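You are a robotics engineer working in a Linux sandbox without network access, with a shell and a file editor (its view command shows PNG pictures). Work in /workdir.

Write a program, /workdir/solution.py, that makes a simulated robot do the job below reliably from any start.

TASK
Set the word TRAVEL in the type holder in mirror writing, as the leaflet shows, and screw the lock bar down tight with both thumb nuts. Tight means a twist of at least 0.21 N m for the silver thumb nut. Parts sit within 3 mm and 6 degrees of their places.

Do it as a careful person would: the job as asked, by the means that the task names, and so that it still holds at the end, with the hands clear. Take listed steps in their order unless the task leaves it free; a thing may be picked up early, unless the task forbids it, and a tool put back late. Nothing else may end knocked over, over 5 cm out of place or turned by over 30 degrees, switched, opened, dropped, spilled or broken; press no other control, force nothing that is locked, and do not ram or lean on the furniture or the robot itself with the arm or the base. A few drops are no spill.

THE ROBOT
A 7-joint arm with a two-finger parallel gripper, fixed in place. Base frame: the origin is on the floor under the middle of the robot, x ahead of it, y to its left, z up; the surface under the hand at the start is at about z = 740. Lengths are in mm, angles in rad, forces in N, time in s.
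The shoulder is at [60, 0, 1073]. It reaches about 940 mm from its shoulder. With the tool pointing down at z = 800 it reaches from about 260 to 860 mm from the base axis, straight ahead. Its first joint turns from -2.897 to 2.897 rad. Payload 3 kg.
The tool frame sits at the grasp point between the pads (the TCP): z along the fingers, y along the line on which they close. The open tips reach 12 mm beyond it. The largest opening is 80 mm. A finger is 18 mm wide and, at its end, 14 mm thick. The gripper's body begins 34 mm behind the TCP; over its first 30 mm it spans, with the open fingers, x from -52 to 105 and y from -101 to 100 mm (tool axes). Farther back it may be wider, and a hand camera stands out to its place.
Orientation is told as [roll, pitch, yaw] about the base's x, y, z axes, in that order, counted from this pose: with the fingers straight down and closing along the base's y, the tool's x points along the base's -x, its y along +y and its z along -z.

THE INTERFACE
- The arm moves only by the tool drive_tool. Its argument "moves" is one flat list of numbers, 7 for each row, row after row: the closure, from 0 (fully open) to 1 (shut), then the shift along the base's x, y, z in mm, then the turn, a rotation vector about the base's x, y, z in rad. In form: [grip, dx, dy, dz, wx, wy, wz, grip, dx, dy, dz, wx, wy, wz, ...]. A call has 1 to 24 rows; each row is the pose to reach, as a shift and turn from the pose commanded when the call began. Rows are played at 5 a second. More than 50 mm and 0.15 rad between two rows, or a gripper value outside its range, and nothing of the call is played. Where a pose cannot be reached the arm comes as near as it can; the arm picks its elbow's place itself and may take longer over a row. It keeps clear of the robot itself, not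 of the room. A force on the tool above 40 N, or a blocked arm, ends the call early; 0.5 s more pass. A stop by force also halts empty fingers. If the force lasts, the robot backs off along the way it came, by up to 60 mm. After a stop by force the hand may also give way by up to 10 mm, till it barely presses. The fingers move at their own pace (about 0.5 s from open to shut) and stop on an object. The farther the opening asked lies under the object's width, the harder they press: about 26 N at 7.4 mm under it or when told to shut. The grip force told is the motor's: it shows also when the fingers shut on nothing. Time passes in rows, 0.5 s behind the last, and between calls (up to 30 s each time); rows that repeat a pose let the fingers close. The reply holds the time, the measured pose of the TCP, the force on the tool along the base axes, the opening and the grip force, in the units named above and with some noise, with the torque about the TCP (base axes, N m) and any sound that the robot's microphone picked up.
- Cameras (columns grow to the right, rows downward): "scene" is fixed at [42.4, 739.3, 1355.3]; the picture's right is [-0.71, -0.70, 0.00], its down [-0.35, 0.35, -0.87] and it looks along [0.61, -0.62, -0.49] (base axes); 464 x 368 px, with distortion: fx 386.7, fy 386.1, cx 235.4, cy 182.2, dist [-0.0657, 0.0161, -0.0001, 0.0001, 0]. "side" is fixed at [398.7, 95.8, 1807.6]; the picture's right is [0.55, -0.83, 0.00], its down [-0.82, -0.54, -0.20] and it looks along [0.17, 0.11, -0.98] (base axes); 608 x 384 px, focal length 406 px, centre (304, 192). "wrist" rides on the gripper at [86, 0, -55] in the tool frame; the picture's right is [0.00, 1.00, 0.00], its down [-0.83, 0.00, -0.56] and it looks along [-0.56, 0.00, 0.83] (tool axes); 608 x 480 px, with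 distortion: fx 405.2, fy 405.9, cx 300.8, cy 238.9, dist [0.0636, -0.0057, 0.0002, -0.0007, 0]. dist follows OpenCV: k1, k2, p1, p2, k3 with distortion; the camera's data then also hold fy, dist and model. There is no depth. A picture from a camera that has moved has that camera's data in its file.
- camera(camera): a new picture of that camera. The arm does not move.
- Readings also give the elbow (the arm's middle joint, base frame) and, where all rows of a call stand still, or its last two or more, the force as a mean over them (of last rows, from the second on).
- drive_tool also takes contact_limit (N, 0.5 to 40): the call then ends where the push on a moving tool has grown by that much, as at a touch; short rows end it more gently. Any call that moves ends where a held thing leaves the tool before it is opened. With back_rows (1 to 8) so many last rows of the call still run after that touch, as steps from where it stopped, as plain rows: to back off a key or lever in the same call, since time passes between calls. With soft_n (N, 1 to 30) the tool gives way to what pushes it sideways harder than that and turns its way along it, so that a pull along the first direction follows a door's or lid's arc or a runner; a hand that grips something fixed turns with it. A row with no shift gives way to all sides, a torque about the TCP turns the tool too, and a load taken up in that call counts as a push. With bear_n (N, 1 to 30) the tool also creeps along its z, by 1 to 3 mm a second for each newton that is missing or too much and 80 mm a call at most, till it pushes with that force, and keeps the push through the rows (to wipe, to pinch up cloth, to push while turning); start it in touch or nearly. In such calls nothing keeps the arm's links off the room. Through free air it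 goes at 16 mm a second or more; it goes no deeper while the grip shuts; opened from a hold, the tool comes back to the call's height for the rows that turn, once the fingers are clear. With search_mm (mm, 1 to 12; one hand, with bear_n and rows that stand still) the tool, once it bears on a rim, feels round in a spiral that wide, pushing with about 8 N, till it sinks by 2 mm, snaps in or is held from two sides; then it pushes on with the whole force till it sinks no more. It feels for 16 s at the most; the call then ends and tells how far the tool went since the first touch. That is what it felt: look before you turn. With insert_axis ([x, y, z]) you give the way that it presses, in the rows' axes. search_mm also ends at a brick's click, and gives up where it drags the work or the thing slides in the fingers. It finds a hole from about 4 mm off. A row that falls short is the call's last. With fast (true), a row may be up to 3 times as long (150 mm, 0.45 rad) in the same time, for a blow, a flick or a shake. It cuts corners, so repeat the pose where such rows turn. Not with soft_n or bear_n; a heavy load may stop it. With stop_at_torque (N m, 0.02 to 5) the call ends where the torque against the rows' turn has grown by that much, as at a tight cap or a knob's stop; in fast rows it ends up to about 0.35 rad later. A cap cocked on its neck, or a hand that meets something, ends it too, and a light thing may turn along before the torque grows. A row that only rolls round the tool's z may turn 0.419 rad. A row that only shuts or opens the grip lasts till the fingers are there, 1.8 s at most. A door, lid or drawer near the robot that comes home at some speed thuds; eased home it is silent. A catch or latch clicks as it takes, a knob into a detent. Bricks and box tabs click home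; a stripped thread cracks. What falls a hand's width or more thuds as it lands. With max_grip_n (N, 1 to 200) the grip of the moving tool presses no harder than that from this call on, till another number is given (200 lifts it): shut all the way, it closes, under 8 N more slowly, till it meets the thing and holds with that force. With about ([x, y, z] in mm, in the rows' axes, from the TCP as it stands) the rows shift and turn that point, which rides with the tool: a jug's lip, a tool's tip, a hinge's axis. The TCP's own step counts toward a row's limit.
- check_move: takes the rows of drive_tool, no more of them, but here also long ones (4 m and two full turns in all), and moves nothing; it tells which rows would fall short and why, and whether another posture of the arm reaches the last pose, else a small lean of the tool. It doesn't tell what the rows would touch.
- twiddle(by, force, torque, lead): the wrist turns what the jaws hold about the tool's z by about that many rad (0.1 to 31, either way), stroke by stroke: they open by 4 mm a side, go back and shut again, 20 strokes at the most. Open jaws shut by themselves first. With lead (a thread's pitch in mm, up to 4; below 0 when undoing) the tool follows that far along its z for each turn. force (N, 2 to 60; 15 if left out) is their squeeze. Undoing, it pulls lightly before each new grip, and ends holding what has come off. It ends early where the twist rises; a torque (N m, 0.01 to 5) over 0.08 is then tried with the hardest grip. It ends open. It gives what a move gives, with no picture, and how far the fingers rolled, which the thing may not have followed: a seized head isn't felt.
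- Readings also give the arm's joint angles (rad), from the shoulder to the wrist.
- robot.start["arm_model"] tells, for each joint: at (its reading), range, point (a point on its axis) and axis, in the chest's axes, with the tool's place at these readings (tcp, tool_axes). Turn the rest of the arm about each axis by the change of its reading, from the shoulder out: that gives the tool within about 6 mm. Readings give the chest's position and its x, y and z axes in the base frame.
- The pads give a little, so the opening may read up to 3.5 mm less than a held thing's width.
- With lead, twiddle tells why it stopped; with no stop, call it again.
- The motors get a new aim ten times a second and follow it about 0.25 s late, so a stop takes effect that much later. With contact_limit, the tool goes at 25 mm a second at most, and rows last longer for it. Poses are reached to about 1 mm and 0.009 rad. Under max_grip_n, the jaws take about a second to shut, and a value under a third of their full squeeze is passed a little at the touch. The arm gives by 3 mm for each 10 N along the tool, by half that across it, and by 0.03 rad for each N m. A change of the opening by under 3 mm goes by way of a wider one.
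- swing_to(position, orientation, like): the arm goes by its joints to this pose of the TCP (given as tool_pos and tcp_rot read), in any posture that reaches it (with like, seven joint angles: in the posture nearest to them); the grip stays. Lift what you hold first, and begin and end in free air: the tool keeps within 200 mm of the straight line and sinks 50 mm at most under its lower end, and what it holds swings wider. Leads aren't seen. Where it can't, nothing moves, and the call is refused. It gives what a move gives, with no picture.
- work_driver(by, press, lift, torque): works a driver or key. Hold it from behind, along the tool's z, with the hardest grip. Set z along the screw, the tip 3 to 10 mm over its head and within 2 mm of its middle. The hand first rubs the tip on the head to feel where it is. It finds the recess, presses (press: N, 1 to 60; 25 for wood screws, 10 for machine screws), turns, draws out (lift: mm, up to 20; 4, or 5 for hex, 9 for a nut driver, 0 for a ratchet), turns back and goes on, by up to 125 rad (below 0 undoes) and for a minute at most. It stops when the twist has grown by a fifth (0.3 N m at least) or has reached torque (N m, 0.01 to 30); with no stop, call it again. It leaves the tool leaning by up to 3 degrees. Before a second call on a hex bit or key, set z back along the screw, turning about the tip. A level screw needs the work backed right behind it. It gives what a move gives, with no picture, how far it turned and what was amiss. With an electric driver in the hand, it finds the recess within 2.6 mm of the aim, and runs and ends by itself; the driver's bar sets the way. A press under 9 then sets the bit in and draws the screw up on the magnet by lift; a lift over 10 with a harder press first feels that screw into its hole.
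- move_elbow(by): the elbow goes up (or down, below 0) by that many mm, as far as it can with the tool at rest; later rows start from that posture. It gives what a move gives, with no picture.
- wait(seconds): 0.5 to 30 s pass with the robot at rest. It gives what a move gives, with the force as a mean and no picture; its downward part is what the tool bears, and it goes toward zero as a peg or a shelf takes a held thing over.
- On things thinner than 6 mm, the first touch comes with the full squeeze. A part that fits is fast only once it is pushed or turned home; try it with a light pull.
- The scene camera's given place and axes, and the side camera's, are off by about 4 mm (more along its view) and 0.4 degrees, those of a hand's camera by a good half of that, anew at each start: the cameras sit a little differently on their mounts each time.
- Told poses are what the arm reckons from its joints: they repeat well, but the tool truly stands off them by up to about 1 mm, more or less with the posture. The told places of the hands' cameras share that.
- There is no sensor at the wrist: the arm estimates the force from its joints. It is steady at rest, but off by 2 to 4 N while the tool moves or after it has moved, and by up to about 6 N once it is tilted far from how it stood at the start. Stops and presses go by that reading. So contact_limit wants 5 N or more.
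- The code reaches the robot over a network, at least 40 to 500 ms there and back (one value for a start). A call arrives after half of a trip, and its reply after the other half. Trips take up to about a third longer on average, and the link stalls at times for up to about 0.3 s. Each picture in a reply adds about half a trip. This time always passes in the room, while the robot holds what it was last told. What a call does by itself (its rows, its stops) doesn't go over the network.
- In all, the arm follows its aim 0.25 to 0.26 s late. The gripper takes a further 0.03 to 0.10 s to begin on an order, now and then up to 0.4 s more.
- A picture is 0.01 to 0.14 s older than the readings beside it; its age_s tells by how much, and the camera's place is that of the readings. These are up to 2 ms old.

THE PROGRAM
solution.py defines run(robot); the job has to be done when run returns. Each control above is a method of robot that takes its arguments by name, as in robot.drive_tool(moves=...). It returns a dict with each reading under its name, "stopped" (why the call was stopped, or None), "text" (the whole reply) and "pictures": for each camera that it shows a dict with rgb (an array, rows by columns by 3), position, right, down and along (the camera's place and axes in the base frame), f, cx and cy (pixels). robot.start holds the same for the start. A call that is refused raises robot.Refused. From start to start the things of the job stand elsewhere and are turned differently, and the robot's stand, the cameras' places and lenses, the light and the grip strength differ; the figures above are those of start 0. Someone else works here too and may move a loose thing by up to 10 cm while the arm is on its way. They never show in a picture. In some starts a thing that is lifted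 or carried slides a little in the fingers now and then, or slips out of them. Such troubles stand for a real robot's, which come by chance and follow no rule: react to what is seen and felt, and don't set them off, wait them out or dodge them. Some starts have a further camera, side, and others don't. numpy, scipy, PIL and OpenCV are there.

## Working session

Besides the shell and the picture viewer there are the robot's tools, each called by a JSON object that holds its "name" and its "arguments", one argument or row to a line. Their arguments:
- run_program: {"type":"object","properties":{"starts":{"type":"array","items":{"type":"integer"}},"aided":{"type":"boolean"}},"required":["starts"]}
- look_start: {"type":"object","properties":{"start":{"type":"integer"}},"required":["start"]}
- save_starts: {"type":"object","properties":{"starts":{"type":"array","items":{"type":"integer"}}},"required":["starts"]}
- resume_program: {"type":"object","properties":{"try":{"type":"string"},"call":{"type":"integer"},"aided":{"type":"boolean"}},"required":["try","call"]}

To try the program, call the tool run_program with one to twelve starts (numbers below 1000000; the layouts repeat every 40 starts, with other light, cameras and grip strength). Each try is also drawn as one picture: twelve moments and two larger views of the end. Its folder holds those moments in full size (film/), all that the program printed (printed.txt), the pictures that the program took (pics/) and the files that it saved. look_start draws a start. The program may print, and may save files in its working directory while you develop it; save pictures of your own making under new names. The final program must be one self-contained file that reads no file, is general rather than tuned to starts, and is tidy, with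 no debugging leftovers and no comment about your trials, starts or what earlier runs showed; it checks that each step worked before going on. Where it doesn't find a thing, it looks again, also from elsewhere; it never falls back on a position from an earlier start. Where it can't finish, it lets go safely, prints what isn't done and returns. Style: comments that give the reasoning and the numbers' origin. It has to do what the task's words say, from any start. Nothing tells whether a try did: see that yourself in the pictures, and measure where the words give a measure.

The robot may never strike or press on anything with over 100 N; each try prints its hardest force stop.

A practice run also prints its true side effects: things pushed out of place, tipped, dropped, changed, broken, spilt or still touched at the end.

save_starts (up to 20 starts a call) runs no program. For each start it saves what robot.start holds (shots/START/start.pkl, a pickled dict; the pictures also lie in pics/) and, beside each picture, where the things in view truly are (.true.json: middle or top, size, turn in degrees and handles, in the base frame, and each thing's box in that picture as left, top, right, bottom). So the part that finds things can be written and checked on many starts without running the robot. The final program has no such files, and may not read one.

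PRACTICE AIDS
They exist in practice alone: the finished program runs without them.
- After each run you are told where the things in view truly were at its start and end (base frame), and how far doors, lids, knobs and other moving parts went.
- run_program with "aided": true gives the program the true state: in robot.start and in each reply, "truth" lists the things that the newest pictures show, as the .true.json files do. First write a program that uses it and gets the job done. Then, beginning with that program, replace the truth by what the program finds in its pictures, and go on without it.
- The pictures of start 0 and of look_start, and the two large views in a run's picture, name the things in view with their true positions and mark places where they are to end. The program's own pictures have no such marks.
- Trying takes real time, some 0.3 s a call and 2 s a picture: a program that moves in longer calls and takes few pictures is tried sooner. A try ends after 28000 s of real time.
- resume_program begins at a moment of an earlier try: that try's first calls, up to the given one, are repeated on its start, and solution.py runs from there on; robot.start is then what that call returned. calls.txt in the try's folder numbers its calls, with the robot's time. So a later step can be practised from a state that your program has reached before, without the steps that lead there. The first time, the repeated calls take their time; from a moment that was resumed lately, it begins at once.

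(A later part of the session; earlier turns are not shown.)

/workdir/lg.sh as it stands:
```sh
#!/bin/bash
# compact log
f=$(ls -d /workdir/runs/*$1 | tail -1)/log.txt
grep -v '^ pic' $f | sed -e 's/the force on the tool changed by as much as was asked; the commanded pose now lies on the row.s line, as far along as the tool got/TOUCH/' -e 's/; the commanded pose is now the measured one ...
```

```bash
cd /workdir && cat src/h_plan.py src/i_scout.py
```

```text
# ---------------------------------------------------------------- planning

JAW_GAP = 2.0  # the least room between an open pad and the part


class Grasps:
    """Ways to hold a shape: the tool's poses in its frame, widths, costs, and which can put it in place."""

    def __init__(self, rows):
        self.poses, self.widths, self.costs, self.final = map(np.array, zip(*rows))
        frames, self.halves = map(np.array, zip(*[stacked(hand(width + 2 * JAW_GAP)) for width in self.widths]))
        self.frames = self.poses[:, None] @ frames


def from_above(yaw, pitch, aside, height, roll=0):
    """A grasp that closes along y after a yaw, leans by a pitch, and sits aside toward its lean."""
    return (pose(turn(yaw * DEG * Z)) @
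            pose(turn(pitch * DEG * Y) @ turn(roll * DEG * X) @ DOWN, (np.copysign(aside, pitch), 0, height)))


def type_grasps():
    rows = []
    for yaw, pitch in itertools.product(range(0, 360, 90), np.arange(-180, 180, 7.5)):
        # In the holder the neighbours leave room for the fingers only in front and behind.
        if abs(pitch) < 100:
            rows += [(from_above(yaw, pitch, aside, height), 18.0 if yaw % 180 else 16.0, cost,
                      yaw % 180 == 0 and abs(pitch) < 25 and height < 35 and aside < 8)
                     for aside, height, cost in ((0, 32.5, 0), (4, 32.5, 0.8), (7.5, 32.5, 1.5), (10, 33, 2),
                                                 (0, 37, 1.5), (5, 37, 3), (10, 36, 4))]
        if abs(pitch) > 55:
            rows += [(from_above(yaw, pitch, aside, height), 20.0, cost, False)
                     for aside, height, cost in ((0, 9, 1), (7, 9, 2), (4, 13, 3), (8, 13, 4), (12, 9, 5))]
        if 55 < abs(pitch) < 125:
            rows += [(from_above(yaw, pitch, aside, 27), 18.0 if yaw % 180 else 16.0, cost, False)
                     for aside, cost in ((4, 3), (9, 3), (11, 4), (13, 6))]
    # For a type that is hemmed in: from face to foot, or askew across the stem's corners.
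    ends = [pose(turn(way * 90 * DEG * X), (0, 0, TYPE_HEIGHT / 2)) for way in (-1, 1)]
    rows += [(end @ from_above(0, pitch, 0, 0) @ pose(None, (0, 0, -6)), TYPE_HEIGHT, 4, False)
             for end in ends for pitch in range(0, 360, 15)]
    rows += [(from_above(yaw, pitch, 0, 33), 16 * abs(np.cos(yaw * DEG)) + 18 * abs(np.sin(yaw * DEG)), 8, False)
             for yaw in np.arange(0, 360, 22.5) if yaw % 90 for pitch in range(-30, 31, 15)]
    return Grasps(rows)


def nut_grasps():
    return Grasps([(from_above(yaw, pitch, aside, 9 + rise * np.sign(90 - abs(pitch))), 27.0, cost,
                    abs(pitch) < 1 and cost == 0)
                   for yaw in range(0, 360, 30) for pitch in np.arange(-180, 180, 7.5)
                   for aside, rise, cost in ((0, 5.5, 0), (0, 9, 1.5), (6, 8, 3), (3, 11.5, 4))])


def bar_grasps():
    """The fingertips stay near the bar's underside, since the holder is wider than the bar."""
    rows = []
    for yaw, pitch, along in itertools.product((0, 180), range(-20, 21, 10), range(-45, 46, 15)):
        height, cost = 10.5 + abs(pitch) / 8, (along / 25) ** 2 + abs(pitch) / 10
        rows += [(pose(None, along * X) @ from_above(yaw, pitch, 0, height + rise, roll), 34.0,
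                  cost + abs(roll) / 2 + rise, abs(roll) < 8)
                 for roll in (0, -4, 4, -10, 10, -16, 16) for rise in (0, 3)]
        # A bar that has come to stand on its edge is taken across its thickness.
        rows += [(pose(turn(way * 90 * DEG * X), (along, 0, 3)) @ from_above(yaw, pitch, 0, 16, roll),
                  BAR_THICKNESS, cost + abs(roll) / 5, False) for way in (-1, 1) for roll in (0, -15, 15)]
    return Grasps(rows)


GRASPS = {TYPE: type_grasps(), NUT: nut_grasps(), BAR: bar_grasps()}

# The ways in which a part can rest, each followed by tilts from which it settles that way when let go.
# Near the bench the hand can lean only 33 degrees one way and 48 the other, which is short of a quarter turn.
ATTITUDES = {TYPE: [[0 * X, 11 * X, -11 * X, 11 * Y, -11 * Y], [95 * X, 110 * X], [-95 * X, -110 * X],
                    [93 * Y, 110 * Y], [-93 * Y, -110 * Y]],
             NUT: [[0 * X, 11 * X, 22 * X, 33 * X], [90 * X, 98 * X, 106 * X], [180 * X]],
             BAR: [[0 * X, 12 * X, -12 * X, 68 * X, -68 * X]]}


class Planner:
    """Chooses grasps, spots to regrip on, viewpoints and routes, all clear of the modelled things."""

    def __init__(self, arm, bench):
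        self.arm, self.bench = arm, bench
        self.failures = []  # tool poses at which a grip went wrong

    def grasp_costs(self, part, T):
        grasps = GRASPS[part.shape]
        tools = T @ grasps.poses
        costs = self.arm.strain(tools)
        able = np.isfinite(costs)
        around = placed(inverse(T), self.bench.floor() + self.bench.obstacles(part))
        gaps = clearances(grasps.frames[able], grasps.halves[able], around, 8.0)
        costs[able] += np.where(gaps > 0.5, (2.5 / np.maximum(gaps, 0.5)) ** 2, np.inf)
        return costs + self.mistrust(tools)

    def mistrust(self, tools):
        """A cost for tool poses like those that have gone wrong, so that the next try is a different one."""
        return sum(3 * (norm((tools - failed)[..., :3, 3]) < 15) * (abs(tools - failed)[..., :3, :3].max((-1, -2)) < 0.2)
                   for failed in self.failures)

    def free_spots(self, part):
        """A few level spots on the board or just before it, as far from other things as may be."""
        board, obstacles = self.bench.board, self.bench.obstacles(part)
        xs = np.arange(-300, 301, 20)
        spots = apply(board, np.r_[grid(xs, np.arange(-110, 51, 20), 0),
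                                   grid(xs, (-180, -200), -BOARD_THICKNESS)].reshape(-1, 3))
        # The hand can lean farthest at about 570 mm from the shoulder.
        merit = (np.minimum(distance_to(obstacles, spots + 10 * Z), 110)
                 - 0.25 * abs(norm((spots - self.arm.shoulder)[:, :2]) - 570) - 0.02 * norm(spots - part.middle))
        chosen = []
        for _ in range(3):
            chosen.append(spots[merit.argmax()])
            merit[norm(spots - chosen[-1]) < 90] = -np.inf
        return chosen

    def rests(self, part):
        """Poses in which the part could be let go, and for each the index of the one that it settles in."""
        shape, obstacles = part.shape, self.bench.obstacles(part)
        groups = [[self.bench.board @ BAR_HOME @ twin] for twin in BAR.twins if shape is BAR]
        for spot, tilts, yaw in itertools.product(self.free_spots(part), ATTITUDES[shape], range(0, 360, 30)):
            turns = [turn(yaw * DEG * Z) @ turn(vector * DEG) for vector in tilts]
            groups.append([pose(axes, spot - axes @ shape.middle + rest_height(shape, axes) * Z) for axes in turns])
        poses, settled = [], []
        for group in groups:
            if room(shifted(group[0], 9 * Z), shape.boxes, obstacles) > 8:
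                poses, settled = poses + group, settled + [len(poses)] * len(group)
        if not poses:
            raise Trouble(f"there is no spot to set {part} down")
        return np.array(poses), settled

    def next_move(self, part, goals):
        """The grasp to take now, where to put the part with it, and whether that is one of the goals.

        It is the first step of the cheapest chain of grasps and rests; None if there is no chain.
        With no goals, the part is to be stood up on a free spot.
        """
        grasps, regrip = GRASPS[part.shape], 3.0
        here = self.grasp_costs(part, part.T) + grasps.costs
        places = goals or [T for T in self.rests(part)[0] if tilt(T) < FALLEN]
        at_goals = np.array([self.grasp_costs(part, shifted(T, 4 * bool(goals) * Z)) for T in places])
        at_goals[:, ~grasps.final & bool(goals)] = np.inf
        totals = direct = here + at_goals
        if direct.min() > here.min() + regrip + 1:
            rests, settled = self.rests(part)
            # A part never comes to rest quite as foreseen, so awkward grasps count for more there.
            table = 1.5 * np.array([self.grasp_costs(part, T) for T in rests])
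            onward = at_goals.min(0)
            for _ in range(4):
                putting = table + (table + grasps.costs + onward).min(1, keepdims=True)[settled] + regrip
                onward = np.r_[at_goals, putting].min(0)
            totals, places = np.r_[direct, here + putting], places + list(rests)
        place, k = np.unravel_index(totals.argmin(), totals.shape)
        return (k, places[place], place < len(goals)) if np.isfinite(totals.min()) else None

    def next_push(self, part):
        """Where the shut fingers start and end to slide a part that cannot be gripped into the open, or None."""
        bench, obstacles = self.bench, self.bench.obstacles(part)
        points = apply(part.T, part.shape.skin)
        along = part.T[:3, abs(part.T[2, :3]).argmin()]
        ways = [turn(quarter * 90 * DEG * Z) @ unit(way * (1, 1, 0))
                for way in (along, bench.holder[:3, 0]) for quarter in range(4)]
        # The part may rub along what it touches now, but must keep away from all else.
        others = [b for b in obstacles if room(part.T, part.shape.boxes, [b]) > 3]
        rubbed = [b for b in obstacles if room(part.T, part.shape.boxes, [b]) <= 3]
        tips, least, ends = skin(fingers(0)[::3], np.inf), np.inf, None
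        for length, way in itertools.product((20, 40, 80, 120, 160, 200), ways):
            steps = np.arange(0, length + 1, 10.0)[:, None] * way
            slid = [shifted(part.T, step) for step in steps]
            depths = distance_to(rubbed, points + steps[:, None]).min(1)
            if (room(slid, part.shape.boxes, others).min() < 2 or depths.min() < min(depths[0], 0) - 2
                    or np.ptp(bench.tops(part.middle + steps[[0, -1]], part)) > 1):
                continue
            after = min(30, (self.grasp_costs(part, slid[-1]) + GRASPS[part.shape].costs).min())
            behind = part.middle + way * (((points - part.middle) @ way).min() - 4)
            breadth = np.ptp(points @ np.cross(Z, way))
            behind[2] = bench.levels(part.middle, 15, part).min() + 2.5  # the tips skim over the surface
            for yaw, pitch, aside in itertools.product(range(0, 360, 45), (0, -15, 15, -30, 30), (0, -0.25, 0.25)):
                axes = from_above(np.arctan2(way[1], way[0]) / DEG + yaw, pitch, 0, 0)[:3, :3]
                front, low = (tips @ axes.T @ way).max(), (tips @ axes[2]).min()
                start = pose(axes, behind - front * way - low * Z + aside * breadth * np.cross(Z, way))
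                tools = np.array([shifted(start, step) for step in steps])
                cost = (after + length / 40 + abs(aside) * breadth / 4 + yaw % 90 / 15
                        + self.arm.strain(tools).max() + self.mistrust(start))
                if cost < least and room(tools, hand(0), bench.floor() + obstacles).min() > 1:
                    least, ends = cost, (start, tools[-1])
        return ends

    def can_put(self, hold, T):
        """Whether the hand has the reach and the room to let go of a held part at a pose."""
        tool = shifted(T @ inverse(hold), 6 * Z)
        around = self.bench.floor() + self.bench.things() + self.bench.sheet()
        return np.isfinite(self.arm.strain(tool)) and room(tool, hand(self.arm.opening + 3), around)[0] > 0

    def rest_for(self, part, hold):
        """Where a part that is already in the fingers is most easily set down."""
        rests, _ = self.rests(part)
        tools = rests @ inverse(hold)
        costs = self.arm.strain(tools) + abs(self.arm.posture(tools)[2] - self.arm.posture(self.arm.T)[2])
        costs += 6 * (1 - rests[:, 2, 2])  # upright if it can be
        raised = [shifted(T, 4 * Z) for T in tools]
        costs[room(raised, hand(self.arm.opening + 8), self.bench.floor() + self.bench.obstacles()) < 1] = np.inf
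        if not np.isfinite(costs).any():
            raise Trouble(f"there is no spot to set {part} down")
        return rests[costs.argmin()]

    def opening(self, T, width):
        """The widest opening round a part that does not bring the fingers close to anything."""
        obstacles = self.bench.floor() + self.bench.obstacles()
        openings = width + 2 * np.array([7, 5, 3.5, JAW_GAP])
        gaps = np.array([room(T, hand(opening), obstacles, 3.0)[0] for opening in openings])
        return openings[np.argmax(gaps > gaps[-1] - 0.1)]

    def viewpoint(self, mount, spot, distance, sight, part=None):
        """A tool pose from which the camera sees a spot, looking as nearly along sight as it can."""
        poses, costs = [], []
        for yaw, pitch, roll in itertools.product(range(0, 360, 15), range(-30, 31, 10), (-15, 0, 15)):
            axes = from_above(yaw, pitch, 0, 0, roll)[:3, :3]
            for farther in (1, 1.25, 1.6):
                poses.append(pose(axes, spot - axes @ apply(mount, farther * distance * Z)))
                costs.append(8 * norm(axes @ mount[:3, 2] - sight) + 6 * farther + abs(roll) / 30)
        poses = np.array(poses)
        costs = costs + self.arm.strain(poses)
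        costs[room(poses, hand(WIDE_OPEN), self.bench.floor() + self.bench.obstacles()) < 12] = np.inf
        best = np.argsort(costs)[:150]
        if part is not None:
            points, blockers = apply(part.T, part.shape.skin), self.bench.things(part) + self.bench.sheet()
            costs[best] += [15 * hidden(blockers, points, apply(T, mount[:3, 3])).mean() for T in poses[best]]
        if not np.isfinite(costs[best].min()):
            raise Trouble("the camera cannot be brought to look there")
        return poses[best[costs[best].argmin()]]

    def route(self, goal, boxes):
        """Rows to a goal: up, across and down, higher or nearer to the robot where that is needed."""
        start, board = self.arm.T, self.bench.board
        obstacles = self.bench.floor() + self.bench.obstacles()
        wanted = min(10.0, room([start, goal], boxes, obstacles).min() - 0.5)
        corners = skin(boxes, np.inf)
        # On the way across, all of the hand passes over the tallest parts, wherever they have been moved.
        across = norm((goal - start)[:2, 3]) > 15 or apart(start, goal)[1] > 10 * DEG
        rises = [max(0.0, board[2, 3] + STUD_TOP + 12 - apply(T, corners)[:, 2].min()) * across for T in (start, goal)]
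        for lift, pull in sorted(itertools.product((0, 25, 60, 120, 200), (0, 40, 90, 160)), key=sum):
            first, last = (shifted(T, (rise + lift) * Z) for T, rise in zip((start, goal), rises))
            inward = [shifted(T, pull * unit((self.arm.shoulder - T[:3, 3]) * (1, 1, 0))) for T in (first, last)]
            stations = [start, first, *inward, last, goal]
            rows = [T for A, B in zip(stations, stations[1:]) if not np.allclose(A, B) for T in self.arm.line(A, B)]
            rows = np.array(rows + [goal])
            span, bend, _ = self.arm.posture(np.r_[[start], rows])
            if (span.max() < max(712, span[0] + 1, span[-1] + 1) and bend.min() > min(0.05, bend[0] - 0.02)
                    and room(rows, boxes, obstacles).min() >= wanted):
                return list(rows)
        raise Trouble("there is no clear way for the hand")


# ---------------------------------------------------------------- looking round

def sight(bearing, slant=34 * DEG):
    """A line of sight by its compass bearing and its slant from the vertical."""
    return turn(bearing * Z) @ (np.sin(slant), 0, -np.cos(slant))


class Scout:
    """Takes the hand camera about and keeps the model of the bench up to date."""

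    def __init__(self, robot):
        self.robot, self.arm = robot, Arm(robot)
        self.mount = inverse(self.arm.T) @ told_pose(robot.start["pictures"]["wrist"])
        self.correction = np.eye(4)
        self.bench = self.planner = None
        self.held = self.hold = None  # the part in the fingers, and its pose in the tool's frame

    def picture(self):
        self.arm.rest()  # the arm creeps on a little after a move
        picture = self.robot.camera(camera="wrist")["pictures"]["wrist"]
        return View(picture, self.correction, placed(self.arm.T, fingers(self.arm.opening) + self.load(), 0.7))

    def load(self):
        return placed(self.hold, self.held.shape.boxes) if self.held else []

    def travel(self, T):
        stopped = self.arm.drive(self.planner.route(T, hand(self.arm.opening) + self.load()))
        distance, angle = apart(self.arm.T, T)
        if stopped or distance > 5 or angle > 3 * DEG:
            raise Trouble(f"the hand did not get there ({stopped or 'out of reach'})")

    def bearing(self, spot):
        return np.arctan2(*(spot - self.arm.shoulder)[1::-1])

    def look(self, spot, distance, direction=None, part=None):
        direction = sight(self.bearing(spot)) if direction is None else direction
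        return self.view_from(self.planner.viewpoint(self.mount, spot, distance, direction, part))

    def view_from(self, T):
        self.travel(T)
        if self.arm.closure > 0 and not self.held:
            self.arm.open_to(WIDE_OPEN)
        return self.picture()

    def find_bench(self):
        """Find the board from afar, then the holder, and calibrate the hand camera on the holder."""
        level = BENCH_Z + BOARD_THICKNESS
        views = [View(picture) for picture in self.robot.start["pictures"].values()]
        board, start = find_board(views, level), self.arm.T
        for bearing in (0, -35, 35, 70, -70):
            if board is None:
                # The hand stays at its starting height, well above anything on the bench.
                axes = turn(bearing * DEG * Z)
                self.arm.move(pose(axes @ DOWN, np.r_[(self.arm.shoulder + 400 * axes[:, 0])[:2], start[2, 3]]))
                views += [self.picture(), View(self.robot.camera(camera="scene")["pictures"]["scene"])]
                board = find_board(views, level)
        if board is None:
            raise Trouble("the green board was not found")
        self.bench = Bench(board)
        self.planner = Planner(self.arm, self.bench)

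        for _ in range(3):
            view, seen = self.seek_holder(board @ pose(None, (0, -30, 0)))
            if seen is None:
                continue
            views, holders = [view], [seen]
            for bearing, slant in ((-80, 34), (0, 8), (0, 40), (90, 34), (45, 20), (-45, 20), (130, 34)):
                direction = sight(heading(holders[0]) + (90 + bearing) * DEG, slant * DEG)
                view = self.look(apply(holders[0], HOLDER_TOP * Z), 185, direction)
                seen = find_holder(view, holders[0], 20)
                if seen is not None:
                    views, holders = views + [view], holders + [seen]
                if len(views) == 5:
                    self.correction, self.bench.holder = calibrate(views, holders)
                    board[2, 3] = self.bench.holder[2, 3]
                    return
        raise Missing("the type holder was not found")

    def seek_holder(self, near):
        """Look for the holder round a pose. Gives the last view, and its pose as seen in that or None."""
        for x in (0, -120, 120, -220, 220):
            guess = near @ pose(None, x * X)
            view = self.look(apply(guess, HOLDER_TOP * Z), 290)
            holder = find_holder(view, guess, 110, self.bench.assembly())
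            if holder is not None:
                self.bench.move_holder(self.bench.on_board(holder))
                break
        return view, holder

    def measure_holder(self):
        """Measure the holder anew from near by; it is sought from farther off if it has been moved."""
        bench = self.bench
        for side in (0, -50, 50):
            direction = sight(heading(bench.holder) + (90 + side) * DEG)
            if bench.follow_holder(self.look(apply(bench.holder, HOLDER_TOP * Z), 190, direction)):
                return
            self.seek_holder(bench.holder)
        raise Trouble("the type holder could not be measured")

    def survey(self, rows=(-135, 60), columns=(-285, -95, 95, 285), askew=0.0):
        """Go over the board and the bench round it; each picture covers about 350 by 280 mm."""
        bench = self.bench
        spots = [apply(bench.board, (x, y, 10)) for k, y in enumerate(rows) for x in columns[::(-1) ** k]]
        views = [self.look(spot, 265, sight(self.bearing(spot) + askew)) for spot in spots]
        if bench.leaflet is None:
            board = find_board(views, bench.board[2, 3])
            bench.board = bench.board if board is None else board
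            bench.leaflet = find_leaflet(views, bench.board)
        bench.update(views)

    def inspect(self, spot, part=None, askew=0.0):
        """Two close looks from different sides, which also give the pose of a part that is not level."""
        bearing, slant = self.bearing(spot) + askew, 34 * DEG
        if part is not None and 65 * DEG < tilt(part.T) < 135 * DEG:
            bearing, slant = np.arctan2(-part.T[1, 2], -part.T[0, 2]), 55 * DEG
        self.bench.update([self.look(spot, 165, sight(bearing + side * DEG, lean), part)
                           for side, lean in ((-50, 34 * DEG), (20, slant))])

    def locate(self, name):
        """The part of that name. Unread types and odd spots are looked at first, then the whole bench again."""
        bench, shape = self.bench, {"bar": BAR, "nut": NUT}.get(name, TYPE)
        sweeps = [{}, dict(rows=(-260, -90, 80), columns=(-420, -210, 0, 210, 420), askew=0.6), dict(askew=-0.9), None]
        for askew, sweep in zip((0, 0.7, -0.7, 1.5), sweeps):
            visited = []
            while True:
                named = [part for part in bench.parts if part.name == name and part.place is None]
                if named:
                    return max(named, key=lambda part: part.sharpness)
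                unsure = sorted([part for part in bench.of(shape) if not part.read], key=lambda part: part.sharpness)
                leads = [(part.middle, part) for part in unsure if not part.name]
                leads += [(spot, None) for other, spot in bench.doubts if other is shape]
                leads += [(part.middle, part) for part in unsure]
                leads = [lead for lead in leads if all(norm(lead[0] - spot) > 15 for spot in visited)]
                if not leads or len(visited) > 15:
                    break
                visited.append(leads[0][0])
                self.inspect(*leads[0], askew)
            # The spares stand upright, so a fallen type belongs to the word and may be stood up to be read.
            fallen = [part for part in bench.parts if part.fallen]
            if fallen:
                return min(fallen, key=lambda part: part.sharpness)
            if sweep is not None:
                self.survey(**sweep)
        raise Missing(f"{name} was not found")

    def unseen(self, parts):
        """Those of the parts that are not seen in their places, neither from here nor from elsewhere."""
        bench = self.bench
        for side in (None, 0, -50, 50):
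            spot = np.mean([part.middle for part in parts], 0)
            if side is None:
                view = self.picture()
            else:
                view = self.look(spot, 190, sight(heading(bench.holder) + (90 + side) * DEG))
            if bench.follow_holder(view):
                parts = [part for part in parts if not bench.in_place(part, view)]
            elif side == 0:
                self.seek_holder(bench.holder)
            if not parts:
                break
        return parts

    def confirm(self, parts):
        """Whether all the parts are seen in their places. The others are forgotten, to be looked for anew."""
        missed = self.unseen(parts)
        for part in missed:
            self.bench.forget(part)
        return not missed
```

```bash
cd /workdir && cat src/f_bench.py; ./lg.sh 032_start38 700 | grep -n "nut@\[665" | head -3
```

```text
# ---------------------------------------------------------------- what stands where

LEGIBLE = 1.4  # pixels per mm on a face from which E and F cannot be mixed up
FALLEN = 20 * DEG  # a type that leans more than this does not right itself


class Part:
    """A loose thing. A type's name is its letter, or None while that has not been read."""

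    def __init__(self, shape, T, name=None):
        self.shape, self.T, self.name = shape, T, name
        self.closeness = 0.0  # pixels per mm in the views that gave the pose
        self.sharpness = 0.0  # the same on the face when the letter was read
        self.place = None  # its pose in the holder's frame, once it has been put there

    def __str__(self):
        return f"type {self.name or 'of unknown letter'}" if self.shape is TYPE else f"the {self.name}"

    @property
    def read(self):
        return self.shape is not TYPE or self.sharpness > LEGIBLE

    @property
    def fallen(self):
        return self.shape is TYPE and tilt(self.T) > FALLEN

    def twin_nearest(self, T):
        """Of the poses that a symmetric part may equally be said to have, the one nearest to T."""
        return min((self.T @ twin for twin in self.shape.twins), key=lambda twin: apart(T, twin)[1])

    @property
    def middle(self):
        return apply(self.T, self.shape.middle)

    @property
    def boxes(self):
        return placed(self.T, self.shape.boxes)


class Bench:
    """The model of the bench, kept in step with the pictures."""

    def __init__(self, board):
        self.board = board
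        self.holder = None
        self.leaflet = None
        self.parts = []
        self.doubts = []  # (shape, spot): where such a part seemed to be, though no model fits yet

    @property
    def z(self):
        return self.board[2, 3] - BOARD_THICKNESS

    @property
    def assembled(self):
        return [part for part in self.parts if part.place is not None]

    def of(self, shape):
        return [part for part in self.parts if part.shape is shape]

    def floor(self):
        return placed(self.board, [box(2000, 2000, (-200, -BOARD_THICKNESS)), box(*BOARD_HALF, (-200, 0))])

    def sheet(self):
        """The leaflet; while it has not been found, all the room behind the board counts as taken."""
        if self.leaflet is not None:
            return placed(self.leaflet, [box(LEAFLET_HALF + 1, (0, LEAFLET_LENGTH), (-80, 1))])
        behind = self.board @ pose(None, (0, BOARD_HALF[1] + 15, -BOARD_THICKNESS)) @ LEAFLET_LEAN
        return placed(behind, [box(500, (0, LEAFLET_LENGTH), (-80, 0))])

    def things(self, but=None):
        """Boxes of all that stands on bench and board."""
        boxes = placed(self.board, BAR_RESTS)
        if self.holder is not None:
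            boxes += placed(self.holder, HOLDER.boxes)
        return boxes + [b for part in self.parts if part is not but for b in part.boxes]

    def obstacles(self, but=None):
        brass = [b for shape, spot in self.doubts if shape is TYPE for b in placed(pose(None, spot), [box(15, 15, 25)])]
        return self.things(but) + self.sheet() + brass

    def doubt(self, shape, spot):
        if all(other is not shape or norm(spot - where) > 20 for other, where in self.doubts):
            self.doubts.append((shape, spot))

    def forget(self, part):
        self.parts.remove(part)
        self.doubt(part.shape, part.middle)

    def blockers(self, spot, but=None, radius=90):
        """What may hide something near a spot from a camera that looks from above."""
        return [(T, half + 0.3) for T, half in self.things(but) if distance_to([(T, half)], spot) < radius]

    def tops(self, points, but=None):
        """The height of the level surface under each point."""
        tops = np.full(len(points), self.z)
        bars = [b for part in self.of(BAR) if part is not but for b in part.boxes]
        for T, half in self.floor() + placed(self.board, BAR_RESTS) + placed(self.holder, HOLDER.boxes[:2]) + bars:
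            over = (abs(local(T, points)[:, :2]) <= half[:2]).all(1)
            tops[over] = np.maximum(tops[over], T[2, 3] + half[2])
        return tops

    def levels(self, spot, radius, but=None):
        """Heights of the level surfaces within a radius of a spot."""
        tops = self.tops(spot + np.c_[np.r_[polygon(radius, 12), [(0, 0)]], np.zeros(13)], but)
        if (abs(local(self.holder, spot)[:2]) < (3 * POCKET_PITCH, radius)).all():
            tops = np.r_[tops, self.holder[2, 3] + POCKET_FLOOR]
        return np.unique(tops.round(1))

    def in_play(self, view, spot):
        """Whether a spot is on or near the board, and not a drawing on the leaflet."""
        near = (abs(local(self.board, spot)[:2]) < BOARD_HALF + 170).all()
        return near and not hidden(self.sheet(), spot + 25 * unit(view.eye - spot), view.eye)

    def showing(self, part, views, share=0.7):
        """The views that show enough of a part, from near enough and not at a grazing angle."""
        points, blockers = apply(part.T, part.shape.points[::4]), self.blockers(part.middle, part, 150)
        return [view for view in views if view.scale(part.middle) > 0.9 and unit(view.eye - part.middle)[2] > 0.35
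                and view.shows(points, blockers).mean() > share]

    def brass_map(self, view, but=None, glare=-0.2):
        """1 on brass that no known type explains, -1 on bare bench, near 0 where one cannot tell."""
        image = np.maximum(2 * view.brass - 1, np.where(view.glare, glare, -1)).astype(np.float32)
        image[silhouette(view, self.things(but)) & (image < -0.2)] = -0.2
        known = [b for part in self.of(TYPE) if part is not but for b in part.boxes]
        image[silhouette(view, known + view.fingers + placed(self.board, BAR_RESTS), 1.5)] = 0
        image[[0, -1]] = image[:, [0, -1]] = 0
        return image

    def settle(self, part, T, views, slack, reaches=(6, 4, 2.5, 1.5)):
        """Fit a part from a first guess. If it rests flat, its height is known, which steadies the rest."""
        shape = part.shape
        blockers = self.blockers(apply(T, shape.middle), part, 150 if shape is BAR else 90)
        free, agreement = fit(shape, T, views, blockers, slack, reaches=reaches)
        # A part that is all but level and does not rest on a level surface would have to float.
        options = [(free, agreement - 0.15 * (resting_axes(shape, free, 5 * DEG) is not None))]
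        for start in (T, free):
            axes, middle = resting_axes(shape, start, 12 * DEG), apply(start, shape.middle)
            if axes is None:
                continue
            levels = [self.tops(apply(start, shape.skin), part).max()] if shape is BAR else self.levels(middle, 9, part)
            heights = levels + rest_height(shape, axes)
            height = heights[abs(heights - middle[2]).argmin()]
            if abs(height - middle[2]) < (14 if shape is BAR else 6):
                # Moving along the line of sight keeps the part where it shows in the picture.
                middle = views[-1].on_level(views[-1].project(middle), height)[0]
                flat, agreement = fit(shape, pose(axes, middle - axes @ shape.middle), views, blockers, LEVEL,
                                      reaches=reaches)
                options.append((flat, agreement + 0.06))
        return max(options, key=lambda option: option[1])

    def plausible(self, part, T):
        """Whether the part would stand clear of the bench and of the other loose parts."""
        others = [b for other in self.parts if other is not part and other.shape is not BAR for b in other.boxes]
        points = apply(T, part.shape.skin)
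        return (distance_to(self.floor(), points).min() > -3.5
                and (distance_to(others, points) < -2.5).mean() < 0.03)

    def refit(self, part, views, guesses=None):
        """Fit a part anew and tell whether the views bear it out."""
        results = []
        # Brass that faces the lamp shows plain white, so glare does not speak against a type.
        maps = [self.brass_map(view, part, glare=0.6) for view in views] if part.shape is TYPE else None
        # One view tells height and tilt poorly, so a known part keeps them.
        slack = LEVEL if guesses is None and len(views) == 1 else np.array([3, 3, 3, 0.1, 0.1, 0.3])

        def consider(guess):
            T, score = self.settle(part, guess, views, slack)
            letter, sharpness = None, 0.0
            if part.shape is TYPE:
                blockers = self.blockers(T[:3, 3], part)
                letter, turned, sharpness = read_letter(T, views, blockers)
                if letter:
                    T, score = self.settle(part, turned, views, slack, (3, 2, 1.5))
                cover, most = brass_cover(T[None], views, maps, blockers)
                score += 0.25 * bool(letter) + 0.8 * min(float(cover[0] / most[0]) - 0.6, 0.1)
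            elif part.shape is NUT:
                score -= 0.5 * (not (self.shows_hole if abs(T[2, 2]) > 0.25 else self.shows_rim)(T, views))
            else:
                score -= 0.5 * (not self.shows_red(T, views, part))
            results.append((score - (not self.plausible(part, T)), T, letter, sharpness))

        def best():
            return max(results, key=lambda result: result[0])

        for guess in [part.T] if guesses is None else guesses:
            consider(guess)
            if best()[0] > 1.05:
                break
        # Nearly symmetric twins of the best pose lie beyond the reach of the fit.
        if part.shape is TYPE and not (best()[2] or part.name):
            for twin in (turn(np.pi * X), turn(90 * DEG * Z)):
                consider(about_middle(TYPE, best()[1], twin))
        elif part.shape is NUT:
            consider(best()[1] @ pose(turn(15 * DEG * Z)))
            if abs(best()[1][2, 2]) < 0.25:  # on its rim, the boss may be on either side of the head
                consider(best()[1] @ pose(turn(np.pi * X), 18 * Z))
        elif part.shape is BAR:
            consider(fit_lengthwise(BAR, best()[1], views, self.blockers(best()[1][:3, 3], part, 150), slack, 36)[0])
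        score, T, letter, sharpness = best()
        # Glare washes edges out, so less is asked of a known part that lies in it.
        glare = np.mean([sample(view.glare.astype(np.float32), view.project(apply(T, part.shape.skin))) for view in views])
        if score < 0.55 - 0.3 * glare * (guesses is None):
            return False
        closeness = max(view.scale(T[:3, 3]) for view in views)
        if tilt(T) > FALLEN:  # such a face is seen only at a slant, so its letter is no more than a hint
            sharpness = min(sharpness, LEGIBLE)
        if letter and sharpness >= min(part.sharpness, LEGIBLE):
            part.name, part.sharpness, part.T = letter, sharpness, T
        if closeness > min(part.closeness, 1.8):
            part.closeness, part.T = closeness, T
        return True

    @staticmethod
    def shows_hole(T, views):
        for view, end in itertools.product(views, (0, NUT_HEIGHT)):
            mouth = apply(T, end * Z)
            if unit(view.eye - mouth) @ T[:3, 2] * (1 if end else -1) > 0.3 and view.shows(mouth):
                metal = view.project(apply(T, np.c_[polygon(5.5, 16), np.full(16, end)]))
                if (sample(view.grey, view.project(mouth)) < 0.85 * np.percentile(sample(view.grey, metal), 20)
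                        and abs(np.median(sample(view.redness, metal))) < 0.25):
                    return True
        return False

    def shows_rim(self, T, views):
        middle = apply(T, 9 * Z)
        return (abs(self.levels(middle, 5) + 13.5 - middle[2]).min() < 3
                and all(abs(sample(view.redness, view.project(middle + 13.5 * Z))) < 0.1 for view in views))

    def shows_red(self, T, views, part):
        points = apply(T, grid(range(-110, 111, 10), (-13, 13), BAR_THICKNESS / 2)).reshape(-1, 3)
        seen = []
        for view in views:
            # The holder's stripe is red too, so what shows in front of it tells nothing.
            striped = hidden(placed(self.holder, STRIPE), 2 * points - view.eye, view.eye)
            seen += list(sample(view.redness, view.project(points))[view.shows(points, self.things(part)) & ~striped])
        return len(seen) > 5 and np.mean(np.array(seen) > 0.4) > 0.8

    def update(self, views):
        """Drop the parts that are no longer where they were, and add those that are new in the views."""
        for part in [part for part in self.parts if part.place is None]:
            showing = self.showing(part, views, {TYPE: 0.7, BAR: 0.45, NUT: 0.85}[part.shape])
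            if showing and not self.refit(part, sorted(showing, key=lambda view: view.scale(part.middle))[-3:]):
                self.forget(part)
        self.doubts = [(shape, spot) for shape, spot in self.doubts
                       if not any(view.shows(spot, self.things(), 40) for view in views)]
        if not self.of(BAR):
            self.add_bar(views)
        self.add_types(views)
        self.add_nuts(views)
        self.doubts = [(shape, spot) for shape, spot in self.doubts
                       if all(norm(spot - part.middle) > 22 for part in self.parts)]

    def on_board(self, T):
        return shifted(levelled(T), (self.board[2, 3] - T[2, 3]) * Z)

    def move_holder(self, T):
        """The holder stands loose on the board, and what has been put in place goes along with it."""
        self.holder = T
        for part in self.assembled:
            part.T = T @ part.place

    def assembly(self):
        """The holder as one shape with the tops of the parts in it, which hide most of its own edges."""
        edges, opaque = list(HOLDER.edges), list(HOLDER.opaque)
        for part in self.assembled:
            top = 2 * part.shape.middle[2]
            edges += placed_edges(part.place, [e for e in part.shape.edges if min(e[0][2], e[1][2]) > top - 0.1])
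            opaque += placed(part.place, part.shape.boxes)
        return Shape(opaque, edges, 3.0, play=0.4)

    def follow_holder(self, view):
        """Fit the holder anew and tell whether the view bears it out."""
        others = [b for part in self.parts if part.place is None for b in placed(part.T, part.shape.boxes, 0.7)]
        slack = np.array([2, 2, 0.3, 0.0005, 0.0005, 0.02])
        T, agreement = fit_lengthwise(self.assembly(), self.on_board(self.holder), [view], others, slack)
        log("holder", offset(self.holder, T), round(agreement, 2))
        if agreement > 0.58:
            self.move_holder(T)
        return agreement > 0.58

    def put(self, part, place):
        part.place, part.T = place, self.holder @ place

    def in_place(self, part, view):
        """Whether a view shows a part home in its place, and a type with its letter the right way up."""
        blockers = self.blockers(part.middle, part, 150)
        # Its guides hold the part sideways, so what a misfit can tell is that it stands proud.
        guesses = [part.T @ pose(turn(angle * DEG * Z)) for angle in ((0, 10, 20) if part.shape is NUT else (0,))]
        T, agreement = max((fit(part.shape, guess, [view], blockers, np.array([0.3, 0.3, 2, 0.005, 0.005, 0.03]))
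                            for guess in guesses), key=lambda f: f[1])
        off = norm((T - part.T)[:3, 3])
        log(" in_place", part, offset(part.T, T), round(agreement, 2), read_letter(T, [view], blockers)[::2] if part.shape is TYPE else "")
        if part.shape is TYPE:
            letter, upright, _ = read_letter(T, [view], blockers)
            # The letter is the better witness: the dark face's edges hardly show against the holder.
            return letter == part.name and apart(upright, part.T)[1] < 6 * DEG and agreement > 0.3 and off < 2.2
        return agreement > 0.55 and off < 2.2

    def nearest_views(self, views, spot):
        clear = [view for view in views if view.shows(spot + 10 * Z, self.blockers(spot), 15 * view.scale(spot))]
        return sorted(clear, key=lambda view: view.scale(spot))[-3:]

    def add_types(self, views):
        tried = []
        while len(tried) < 24:
            blobs = []
            for view in views:
                fresh = cv2.morphologyEx((self.brass_map(view) > 0.3).astype(np.uint8), cv2.MORPH_OPEN, np.ones((5, 5)))
                _, _, stats, centres = cv2.connectedComponentsWithStats(fresh)
                for pixel, area in zip(centres[1:], stats[1:, cv2.CC_STAT_AREA]):
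                    spot = self.first_hit(view, pixel, 14)
                    # The least that a whole type shows is about 250 square mm.
                    if (area / view.scale(spot) ** 2 > 120 and self.in_play(view, spot)
                            and view.shows(spot, margin=15 * view.scale(spot))
                            and all(norm(spot - other) > 6 for other in tried)):
                        blobs.append((view.scale(spot), spot, view))
            if not blobs:
                return
            _, spot, view = max(blobs, key=lambda blob: blob[0])
            tried.append(spot)
            near = self.nearest_views(views, spot) or [view]
            part = Part(TYPE, pose(None, spot))
            guesses = guess_type(near, [self.brass_map(view) for view in near], spot, self.levels(spot, 20))
            guesses += [T for T in self.holder @ POCKETS if norm(apply(T, TYPE.middle) - spot) < 35]
            if self.refit(part, near, guesses):
                self.parts.append(part)
            else:
                self.doubt(TYPE, spot)

    def first_hit(self, view, pixel, height):
        """Where the ray through a pixel first comes within a height of what lies below it."""
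        for level in self.z + np.array([BOARD_THICKNESS + HOLDER_TOP, BOARD_THICKNESS, 0]):
            spot = view.on_level(pixel, level + height)[0]
            if self.levels(spot, 1).max() > level - 2:
                break
        return spot

    def add_nuts(self, views):
        holes = [(view, pixel) for view in views for pixel in nut_holes(view, self.board[2, 3] + NUT_HEIGHT)]
        for spot in self.try_nuts(views, holes, guess_nut):
            self.doubt(NUT, spot)
        if len(self.of(NUT)) < 2 and len(views) > 1:
            rims = [(view, pixel) for view in views
                    for pixel in nut_rims(view, silhouette(view, self.things() + view.fingers, 4))]
            self.try_nuts(views, rims, guess_standing_nut)

    def try_nuts(self, views, cues, guess):
        """Add the nuts that fit at the cues' pixels. Gives the spots where none does."""
        cues, misfits = [(view, pixel, self.first_hit(view, pixel, NUT_HEIGHT)) for view, pixel in cues], []
        for view, pixel, spot in sorted(cues, key=lambda cue: -cue[0].scale(cue[2])):
            taken = [b for part in self.parts if part.shape is not BAR for b in placed(part.T, part.shape.boxes, 3)]
            if not self.in_play(view, spot) or not view.shows(spot, taken, 12 * view.scale(spot)):
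                continue
            near = [other for other in self.nearest_views(views, spot) if other is not view][-2:] + [view]
            rough = [fit(NUT, T, near, self.blockers(spot), np.array([2, 2, 1, 0.05, 0.05, 0.3]), reaches=(7, 4, 2))
                     for T in guess(view, pixel, self.levels(spot, 18))]
            part = Part(NUT, pose(None, spot), "nut")
            if self.refit(part, near, [T for T, _ in sorted(rough, key=lambda r: -r[1])[:4]]):
                self.parts.append(part)
            else:
                misfits.append(spot)
        return misfits

    def add_bar(self, views):
        """Look for a red frame of the bar's size on its rests, on the board and on the holder."""
        step = 2.0
        xs, ys = np.arange(-450, 450, step), np.arange(-300, 200, step)
        guesses = []
        for view, height in itertools.product(views, (12, 0, HOLDER_TOP, STUD_TOP)):
            points = apply(self.board, grid(xs, ys, height + BAR_THICKNESS))
            red = sample(view.redness, view.project(points)) > 0.45
            red[red] = view.shows(points[red], self.sheet())
            for contour in cv2.findContours(red.astype(np.uint8), cv2.RETR_EXTERNAL, cv2.CHAIN_APPROX_SIMPLE)[0]:
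                (column, row), size, angle = cv2.minAreaRect(contour)
                misfit = abs(max(size) * step - 230) + abs(min(size) * step - 36) / 2
                if misfit < 40 and min(size) * step > 18:
                    axes = turn((angle + 90 * (size[0] < size[1])) * DEG * Z)
                    guesses.append((misfit, self.board @ pose(axes, (xs[0] + column * step, ys[0] + row * step, height))))
        guesses = [T for _, T in sorted(guesses, key=lambda guess: guess[0])[:5]]
        if not guesses:
            return
        part = Part(BAR, guesses[0], "bar")
        near, blockers = self.showing(part, views, 0.4)[-4:], self.blockers(part.middle, radius=150)
        leans = [0 * X] + [way * lean * DEG for lean in (27 * X, 55 * X, 90 * X, 7 * Y) for way in (-1, 1)]
        rough = [fit(BAR, about_middle(BAR, T, turn(lean)), near, blockers, np.array([20, 20, 8, 0.05, 0.05, 0.5]),
                     reaches=(14, 10, 6, 3, 1.5)) for T in guesses for lean in leans if near]
        guesses = [T for T, _ in sorted(rough, key=lambda r: -r[1]) if self.shows_red(T, near, part)][:5]
        if guesses and self.refit(part, near, guesses):
            self.parts.append(part)
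        else:
            self.doubt(BAR, part.middle)
3: update [5, 6, 7, 8, 9, 10, 11, 12] 27.2s ['+bar@[775. 69.8 765.2] t0 y-90 s0.0', '+A@[665.2 -90.3 768.9] t0 y76 s2.0', '+T@[637.8 252.7 769.1] t0 y67 s1.8', '+L@[ 657.2 -243.2 769.2] t0 y-113 s2.0', '+F@[ 704.9 -120.4 769.1] t0 y-90 s1.8', '+R@[585.8 -67.4 769. ] t0 y92 s1.5', '+E@[539.1 42.6 759.3] t0 y-147 s1.5', '+None@[566.7 -10.9 769.3] t0 y102 s0.0', '+K@[634.6 319.7 769.3] t0 y-89 s1.1', '+nut@[665.2 -31.9 769.4] t18 y22 s0.0', '+nut@[803.8 -81.1 757.3] t0 y-9 s0.0', '+nut@[579.6 134.5 757.2] t0 y34 s0.0'] [] doubts [('N', 662, 166, 793), ('N', 880, 17, 754), ('N', 878, 49, 754), ('N', 884, -99, 754), ('N', 887, -163, 754), ('N', 876, 77, 754), ('N', 882, -59, 754), ('N', 886, -138, 
100:plan NONE nut@[665.2 -31.9 769.4] t18 y22 s0.0
105:plan NONE nut@[665.2 -31.9 769.4] t18 y22 s0.0
```

```bash
cd /workdir && cat src/a_core.py src/c_parts.py
```

```text
"""Set TRAVEL in the type holder, lay the lock bar on and tighten both thumb nuts.

The program keeps a box model of the bench and fits it to the edges in the hand camera's
pictures. Every part is measured just before it is gripped, again in the fingers and once more
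where it was put. A part that cannot go to its place from where it lies (on its side, leaning,
hemmed in) is first set down on a free spot and gripped anew.

Lengths are in mm, angles in rad. Poses are 4 x 4 matrices in the base frame. The frames of
board, holder, bar and types have x to the right and y away as seen from the holder's front,
and their origin in the middle of the underside.
"""
import itertools

import cv2
import numpy as np
from scipy.spatial.transform import Rotation

DEG = np.pi / 180
X, Y, Z = np.eye(3)


class Trouble(Exception):
    """A step did not go as planned; the caller looks again and tries anew."""


class Missing(Trouble):
    """A thing was not found, even after looking everywhere."""


# ---------------------------------------------------------------- poses

def turn(vector):
    return cv2.Rodrigues(np.asarray(vector, float))[0]


def turn_vector(matrix):
    return Rotation.from_matrix(matrix).as_rotvec()


def pose(rotation=None, position=(0, 0, 0)):
    T = np.eye(4)
    if rotation is not None:
        T[:3, :3] = rotation
    T[:3, 3] = position
    return T


def inverse(T):
    return pose(T[:3, :3].T, -T[:3, 3] @ T[:3, :3])


def apply(T, points):
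    return np.asarray(points, float) @ T[:3, :3].T + T[:3, 3]


def local(T, points):
    return (np.asarray(points, float) - T[:3, 3]) @ T[:3, :3]


def shifted(T, by):
    return pose(T[:3, :3], T[:3, 3] + by)


def nudged(T, step):
    """T after a shift (step[:3]) and a turn (step[3:]), both in its own axes."""
    return T @ pose(turn(step[3:]), step[:3])


def offset(A, B):
    """The step that nudges A into B."""
    D = inverse(A) @ B
    return np.r_[D[:3, 3], turn_vector(D[:3, :3])]


def apart(A, B):
    """Distance and angle between two poses."""
    step = offset(A, B)
    return norm(step[:3]), norm(step[3:])


def heading(T):
    return np.arctan2(T[1, 0], T[0, 0])


def levelled(T):
    return pose(turn(heading(T) * Z), T[:3, 3])


def tilt(T):
    return np.arccos(np.clip(T[2, 2], -1, 1))


def norm(v):
    return np.linalg.norm(v, axis=-1)


def unit(v):
    return v / np.maximum(norm(v), 1e-9)[..., None]


def wrapped(angle, around=0.0):
    return (angle - around + np.pi) % (2 * np.pi) - np.pi + around


def swing(a, b):
    """Rotation vector of the shortest turn from direction a to direction b."""
    axis = np.cross(a, b)
    return unit(axis) * np.arctan2(norm(axis), a @ b)


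def grid(xs, ys, z):
    """Points on a level plane, as rows of y by columns of x."""
    return np.stack(np.broadcast_arrays(np.asarray(xs)[None], np.asarray(ys)[:, None], z), -1)


# ---------------------------------------------------------------- the things, as measured in close pictures

WORD = "TRAVEL"  # the leaflet sets it in this order, from the right pocket to the left one
BENCH_Z = 740.0  # from the task; the true height is taken from the holder once that is seen
BOARD_THICKNESS = 10.0
BOARD_HALF = np.array([340.0, 140.0])
POCKET_PITCH, POCKET_FLOOR, HOLDER_TOP = 24.5, 14.0, 29.2
POCKETS = np.array([pose(None, ((2.5 - k) * POCKET_PITCH, 0, POCKET_FLOOR)) for k in range(6)])
STUD_X, STUD_TOP = 100.0, 52.0
FOOT_TOP, TYPE_HEIGHT = 15.5, 38.0
BAR_THICKNESS, NUT_HEIGHT = 6.0, 14.0
THREAD_START, NUT_SEAT = 42.0, 36.0  # a nut's underside where the thread takes it, and on the bar; found by touch

BAR_RESTS = [box((75 * s, 85 * s), (50, 90), (0, 12)) for s in (-1, 1)]  # two blocks fixed to the board
BAR_HOME = pose(None, (0, 70, 12))
STRIPE = [box(120, (-35, -21), (POCKET_FLOOR, HOLDER_TOP))]  # the holder's red stripe and the face that mirrors it
HOLDER = Shape(
    [box(120, 35, (0, POCKET_FLOOR)), box(115, 21, (0, HOLDER_TOP))]
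    + [box((x - 3, x + 3), 3, (0, STUD_TOP)) for x in (-STUD_X, STUD_X)],
    rim(rectangle(115, 21), HOLDER_TOP)
    + [e for x in POCKETS[:, 0, 3] for e in hole(rectangle(10.4, 10.4, x), HOLDER_TOP)]
    + [e for x in (-STUD_X, STUD_X) for e in uprights(polygon(3, 24, x), 31, 50, True)],
    spacing=3.0, opaque=[box(115, 21, (0, HOLDER_TOP))])
TYPE = Shape(
    [box(10, 10, (0, FOOT_TOP)), box(9, 8, (FOOT_TOP, TYPE_HEIGHT))],
    prism(rectangle(10, 10), 0, FOOT_TOP) + uprights(rectangle(9, 8), 17, TYPE_HEIGHT) + rim(rectangle(9, 8), TYPE_HEIGHT),
    spacing=1.4, fillet=0.9)
BAR = Shape(
    [box(115, (8.55 * s, 17 * s), (0, BAR_THICKNESS)) for s in (-1, 1)]
    + [box((73.4 * s, 115 * s), 8.55, (0, BAR_THICKNESS)) for s in (-1, 1)],
    prism(rectangle(115, 17), 0, BAR_THICKNESS) + hole(rectangle(73.4, 8.55), BAR_THICKNESS)
    + [e for x in (-STUD_X, STUD_X) for e in hole(polygon(3.3, 24, x), BAR_THICKNESS)],
    spacing=2.5, opaque=[box(115, 17, (0, BAR_THICKNESS))], symmetry=2)
# Six slabs from flat to flat make up the twelve-sided head; the boss is below it.
NUT = Shape(
    [b for k in range(6) for b in placed(pose(turn(30 * DEG * k * Z)), [box(13.52, 3.62, (4, NUT_HEIGHT))])]
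    + [box(5.5, 5.5, (0, 4))],
    prism(polygon(14, 12), 4, NUT_HEIGHT, True) + hole(polygon(3.15, 16), NUT_HEIGHT)
    + rim(polygon(7.5, 24), 0, -1) + uprights(polygon(7.5, 24), 0, 4, True) + hole(polygon(3.15, 16), 0, -1),
    spacing=1.4, symmetry=12)

# The A3 sheet leans back at 63 degrees. Its frame has x along its foot and y up the sheet.
LEAFLET_LEAN = pose(turn(63 * DEG * X))
LEAFLET_HALF, LEAFLET_LENGTH, LEAFLET_COLUMN = 210.0, 297.0, 101.0

# The letters as they show on the types' faces, 0.6 mm to a character. F and K are spares.
GLYPH_NAMES, GLYPH_STEP = "TRAVELFK", 0.6
GLYPH_ART = """
   ...............   |        ...........  |         ...         |   ...       ....... |
 .++++++++++++++++.  |     ..+++++++++++.. |        .+++.        | .++++.     .++++++. |
 .+#++++####+++++++. |    .++#+++++####+.  |       .+###+.       |  .+#+.     .+####+. |
 .++....+###+. ..++. |    +###+.  .+###.   |       .#####.       |   +++       +####.  |
 .++   .+###+   .++. |   .+##+.   .+###.   |       +###+++.      |   .++.     .+###+   |
 ...   .+###+    ..  |   .###+.   .+###.   |      .+###+++.      |    ++.     .####.   |
  .    .+###+        |   .###+.   .+###.   |      .###+..+.      |    .++.   .+###+.   |
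       .+###+        |   .+##+.   .+###.   |     .+###+ .++.     |    .++.   .+###.    |
       .+###+        |    +###+.  .+###.   |     .+###. .++.     |     +++  .+###+.    |
       .+###+        |    .+###++++####.   |     +###+.  .++     |     .++. .+###.     |
       .+###+        |     .+###+++####.   |    .+###+....++.    |      ++..+###+.     |
       .+###+        |     .+###+..+###.   |    .#####++++#+.    |      .++.+###+      |
       .+###+        |     .###+. .+###.   |   .+###+++++++++.   |      .+++###+.      |
       .+###+        |    .+###.  .+###.   |   .+###.     .++.   |       ++####+.      |
       .+###+        |   .+###+.  .+###.   |   +###+.      .++   |       .+###+.       |
       .+###+.       |   +####.   .+###.   |  .+###+       .++.  |        +###+.       |
      ..+###+..      | ..+###+   ..+###+.  |  .####+.      .+++. |        .###+        |
     ..++###++..     |..+###+.   .++##++.. | .+####+.     .++#+. |        .+#+.        |
     .....+....      | ......    ........  | ........      ..... |         .+.         |
     .............   |            ......   |    .............    |  .....     ........ |
   .++++++++++++++.  |          .++++++++. |   .+++++++++++++.   | ..++++.   .+++++++. |
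   .+++++++++###+..  |          ..+####+.  |   .++....++###++.   |  ..+#+.    .+####+. |
   .++.    .+###+.   |            .+###.   |   .+.    .+###+.    |    .+++     .###+.  |
   .+.      +###+    |            .+###.   |   .+.     .###+.    |     .+++.   .###+.  |
    ..      +###+    |            .+###.   |   ..      +###+     |      .+++.  .###+.  |
      ..    +###+.   |            .+###.   |           +###+.    |        +++. .###+.  |
      ...  .+###+.   |            .+###.   |     ...   +###+.    |        .+#+..###+.  |
     .+++...+###+.   |            .+###.   |     .+.. .+###+     |       .+###++###+.  |
     .+#++++####+.   |            .+###.   |     .+++++####+     |       .#########+.  |
     .+++...+###+.   |            .+###.   |     .+++++####+     |      .+###+++###+.  |
      ...  .+###+.   |            .+###.   |     .++...+###+     |     .+###+...###+.  |
       .   .+###+.   |            .+##+.   |     ...  .+###+     |    .+####+  .###+.  |
   ..      .+###+.   |   ...      .+##+.   |          .+###+     |    .####+.  .###+.  |
  .+.      .+###+.   |   .+.      .+##+.   |          .+###+     |   .+###+.   .###+.  |
  .++.     .+###+.   |   .++.     .+###.   |          .+###+     |  .+###+.    .###+.  |
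  .+++......+###+.   |   .+++.....+####+.  |         ..####+.    |..+####.   ..+####.. |
  .++#++++++####++.  |   .+++++++++####++. |        .++####++.   |.++###+.   .++####++ |
   ................  |    ...............  |        ......+..    | ......    ......... |
"""
GLYPH_CELLS = np.array([[[" .+#".index(c) for c in cell] for cell in line.split("|")[:4]]
                        for line in GLYPH_ART.strip("\n").split("\n")], np.float32)
GLYPHS = {name: np.pad(np.split(GLYPH_CELLS, 2)[k // 4][:, k % 4], 1) for k, name in enumerate(GLYPH_NAMES)}

DOWN = np.diag([-1.0, 1.0, -1.0])  # the tool's axes at roll = pitch = yaw = 0


def fingers(opening):
    """The fingers in the tool's frame: the pad, the slanting part and the root of each."""
    steps = [(9, 0, 14, (-6, 12)), (9.5, 0.5, 19, (-14, -6)), (10, 6, 26, (-34, -14))]
    return [box(half, (side * (opening / 2 + inner), side * (opening / 2 + outer)), zs)
            for side in (-1, 1) for half, inner, outer, zs in steps]


# Body, rear box, camera, its stalk and the wrist, measured in the scene camera, with 2.5 mm to spare.
# The body's front is known to be at 34 mm and gets only 1 mm, to pass over the holder's types.
HAND_BODY = placed(np.eye(4), [box((-25, 22), 102, (-110, -35.5)), box((-55, -25), 17, (-83, -46)),
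                               (pose(turn(-34 * DEG * Y), (94, 0, -66)), np.array([13, 14, 13])),
                               box((22, 85), 6, (-100, -68)), box(25, 102, (-155, -110)),
                               box(50, 50, (-290, -110))], 2.5)


def hand(opening):
    return fingers(opening) + HAND_BODY
```

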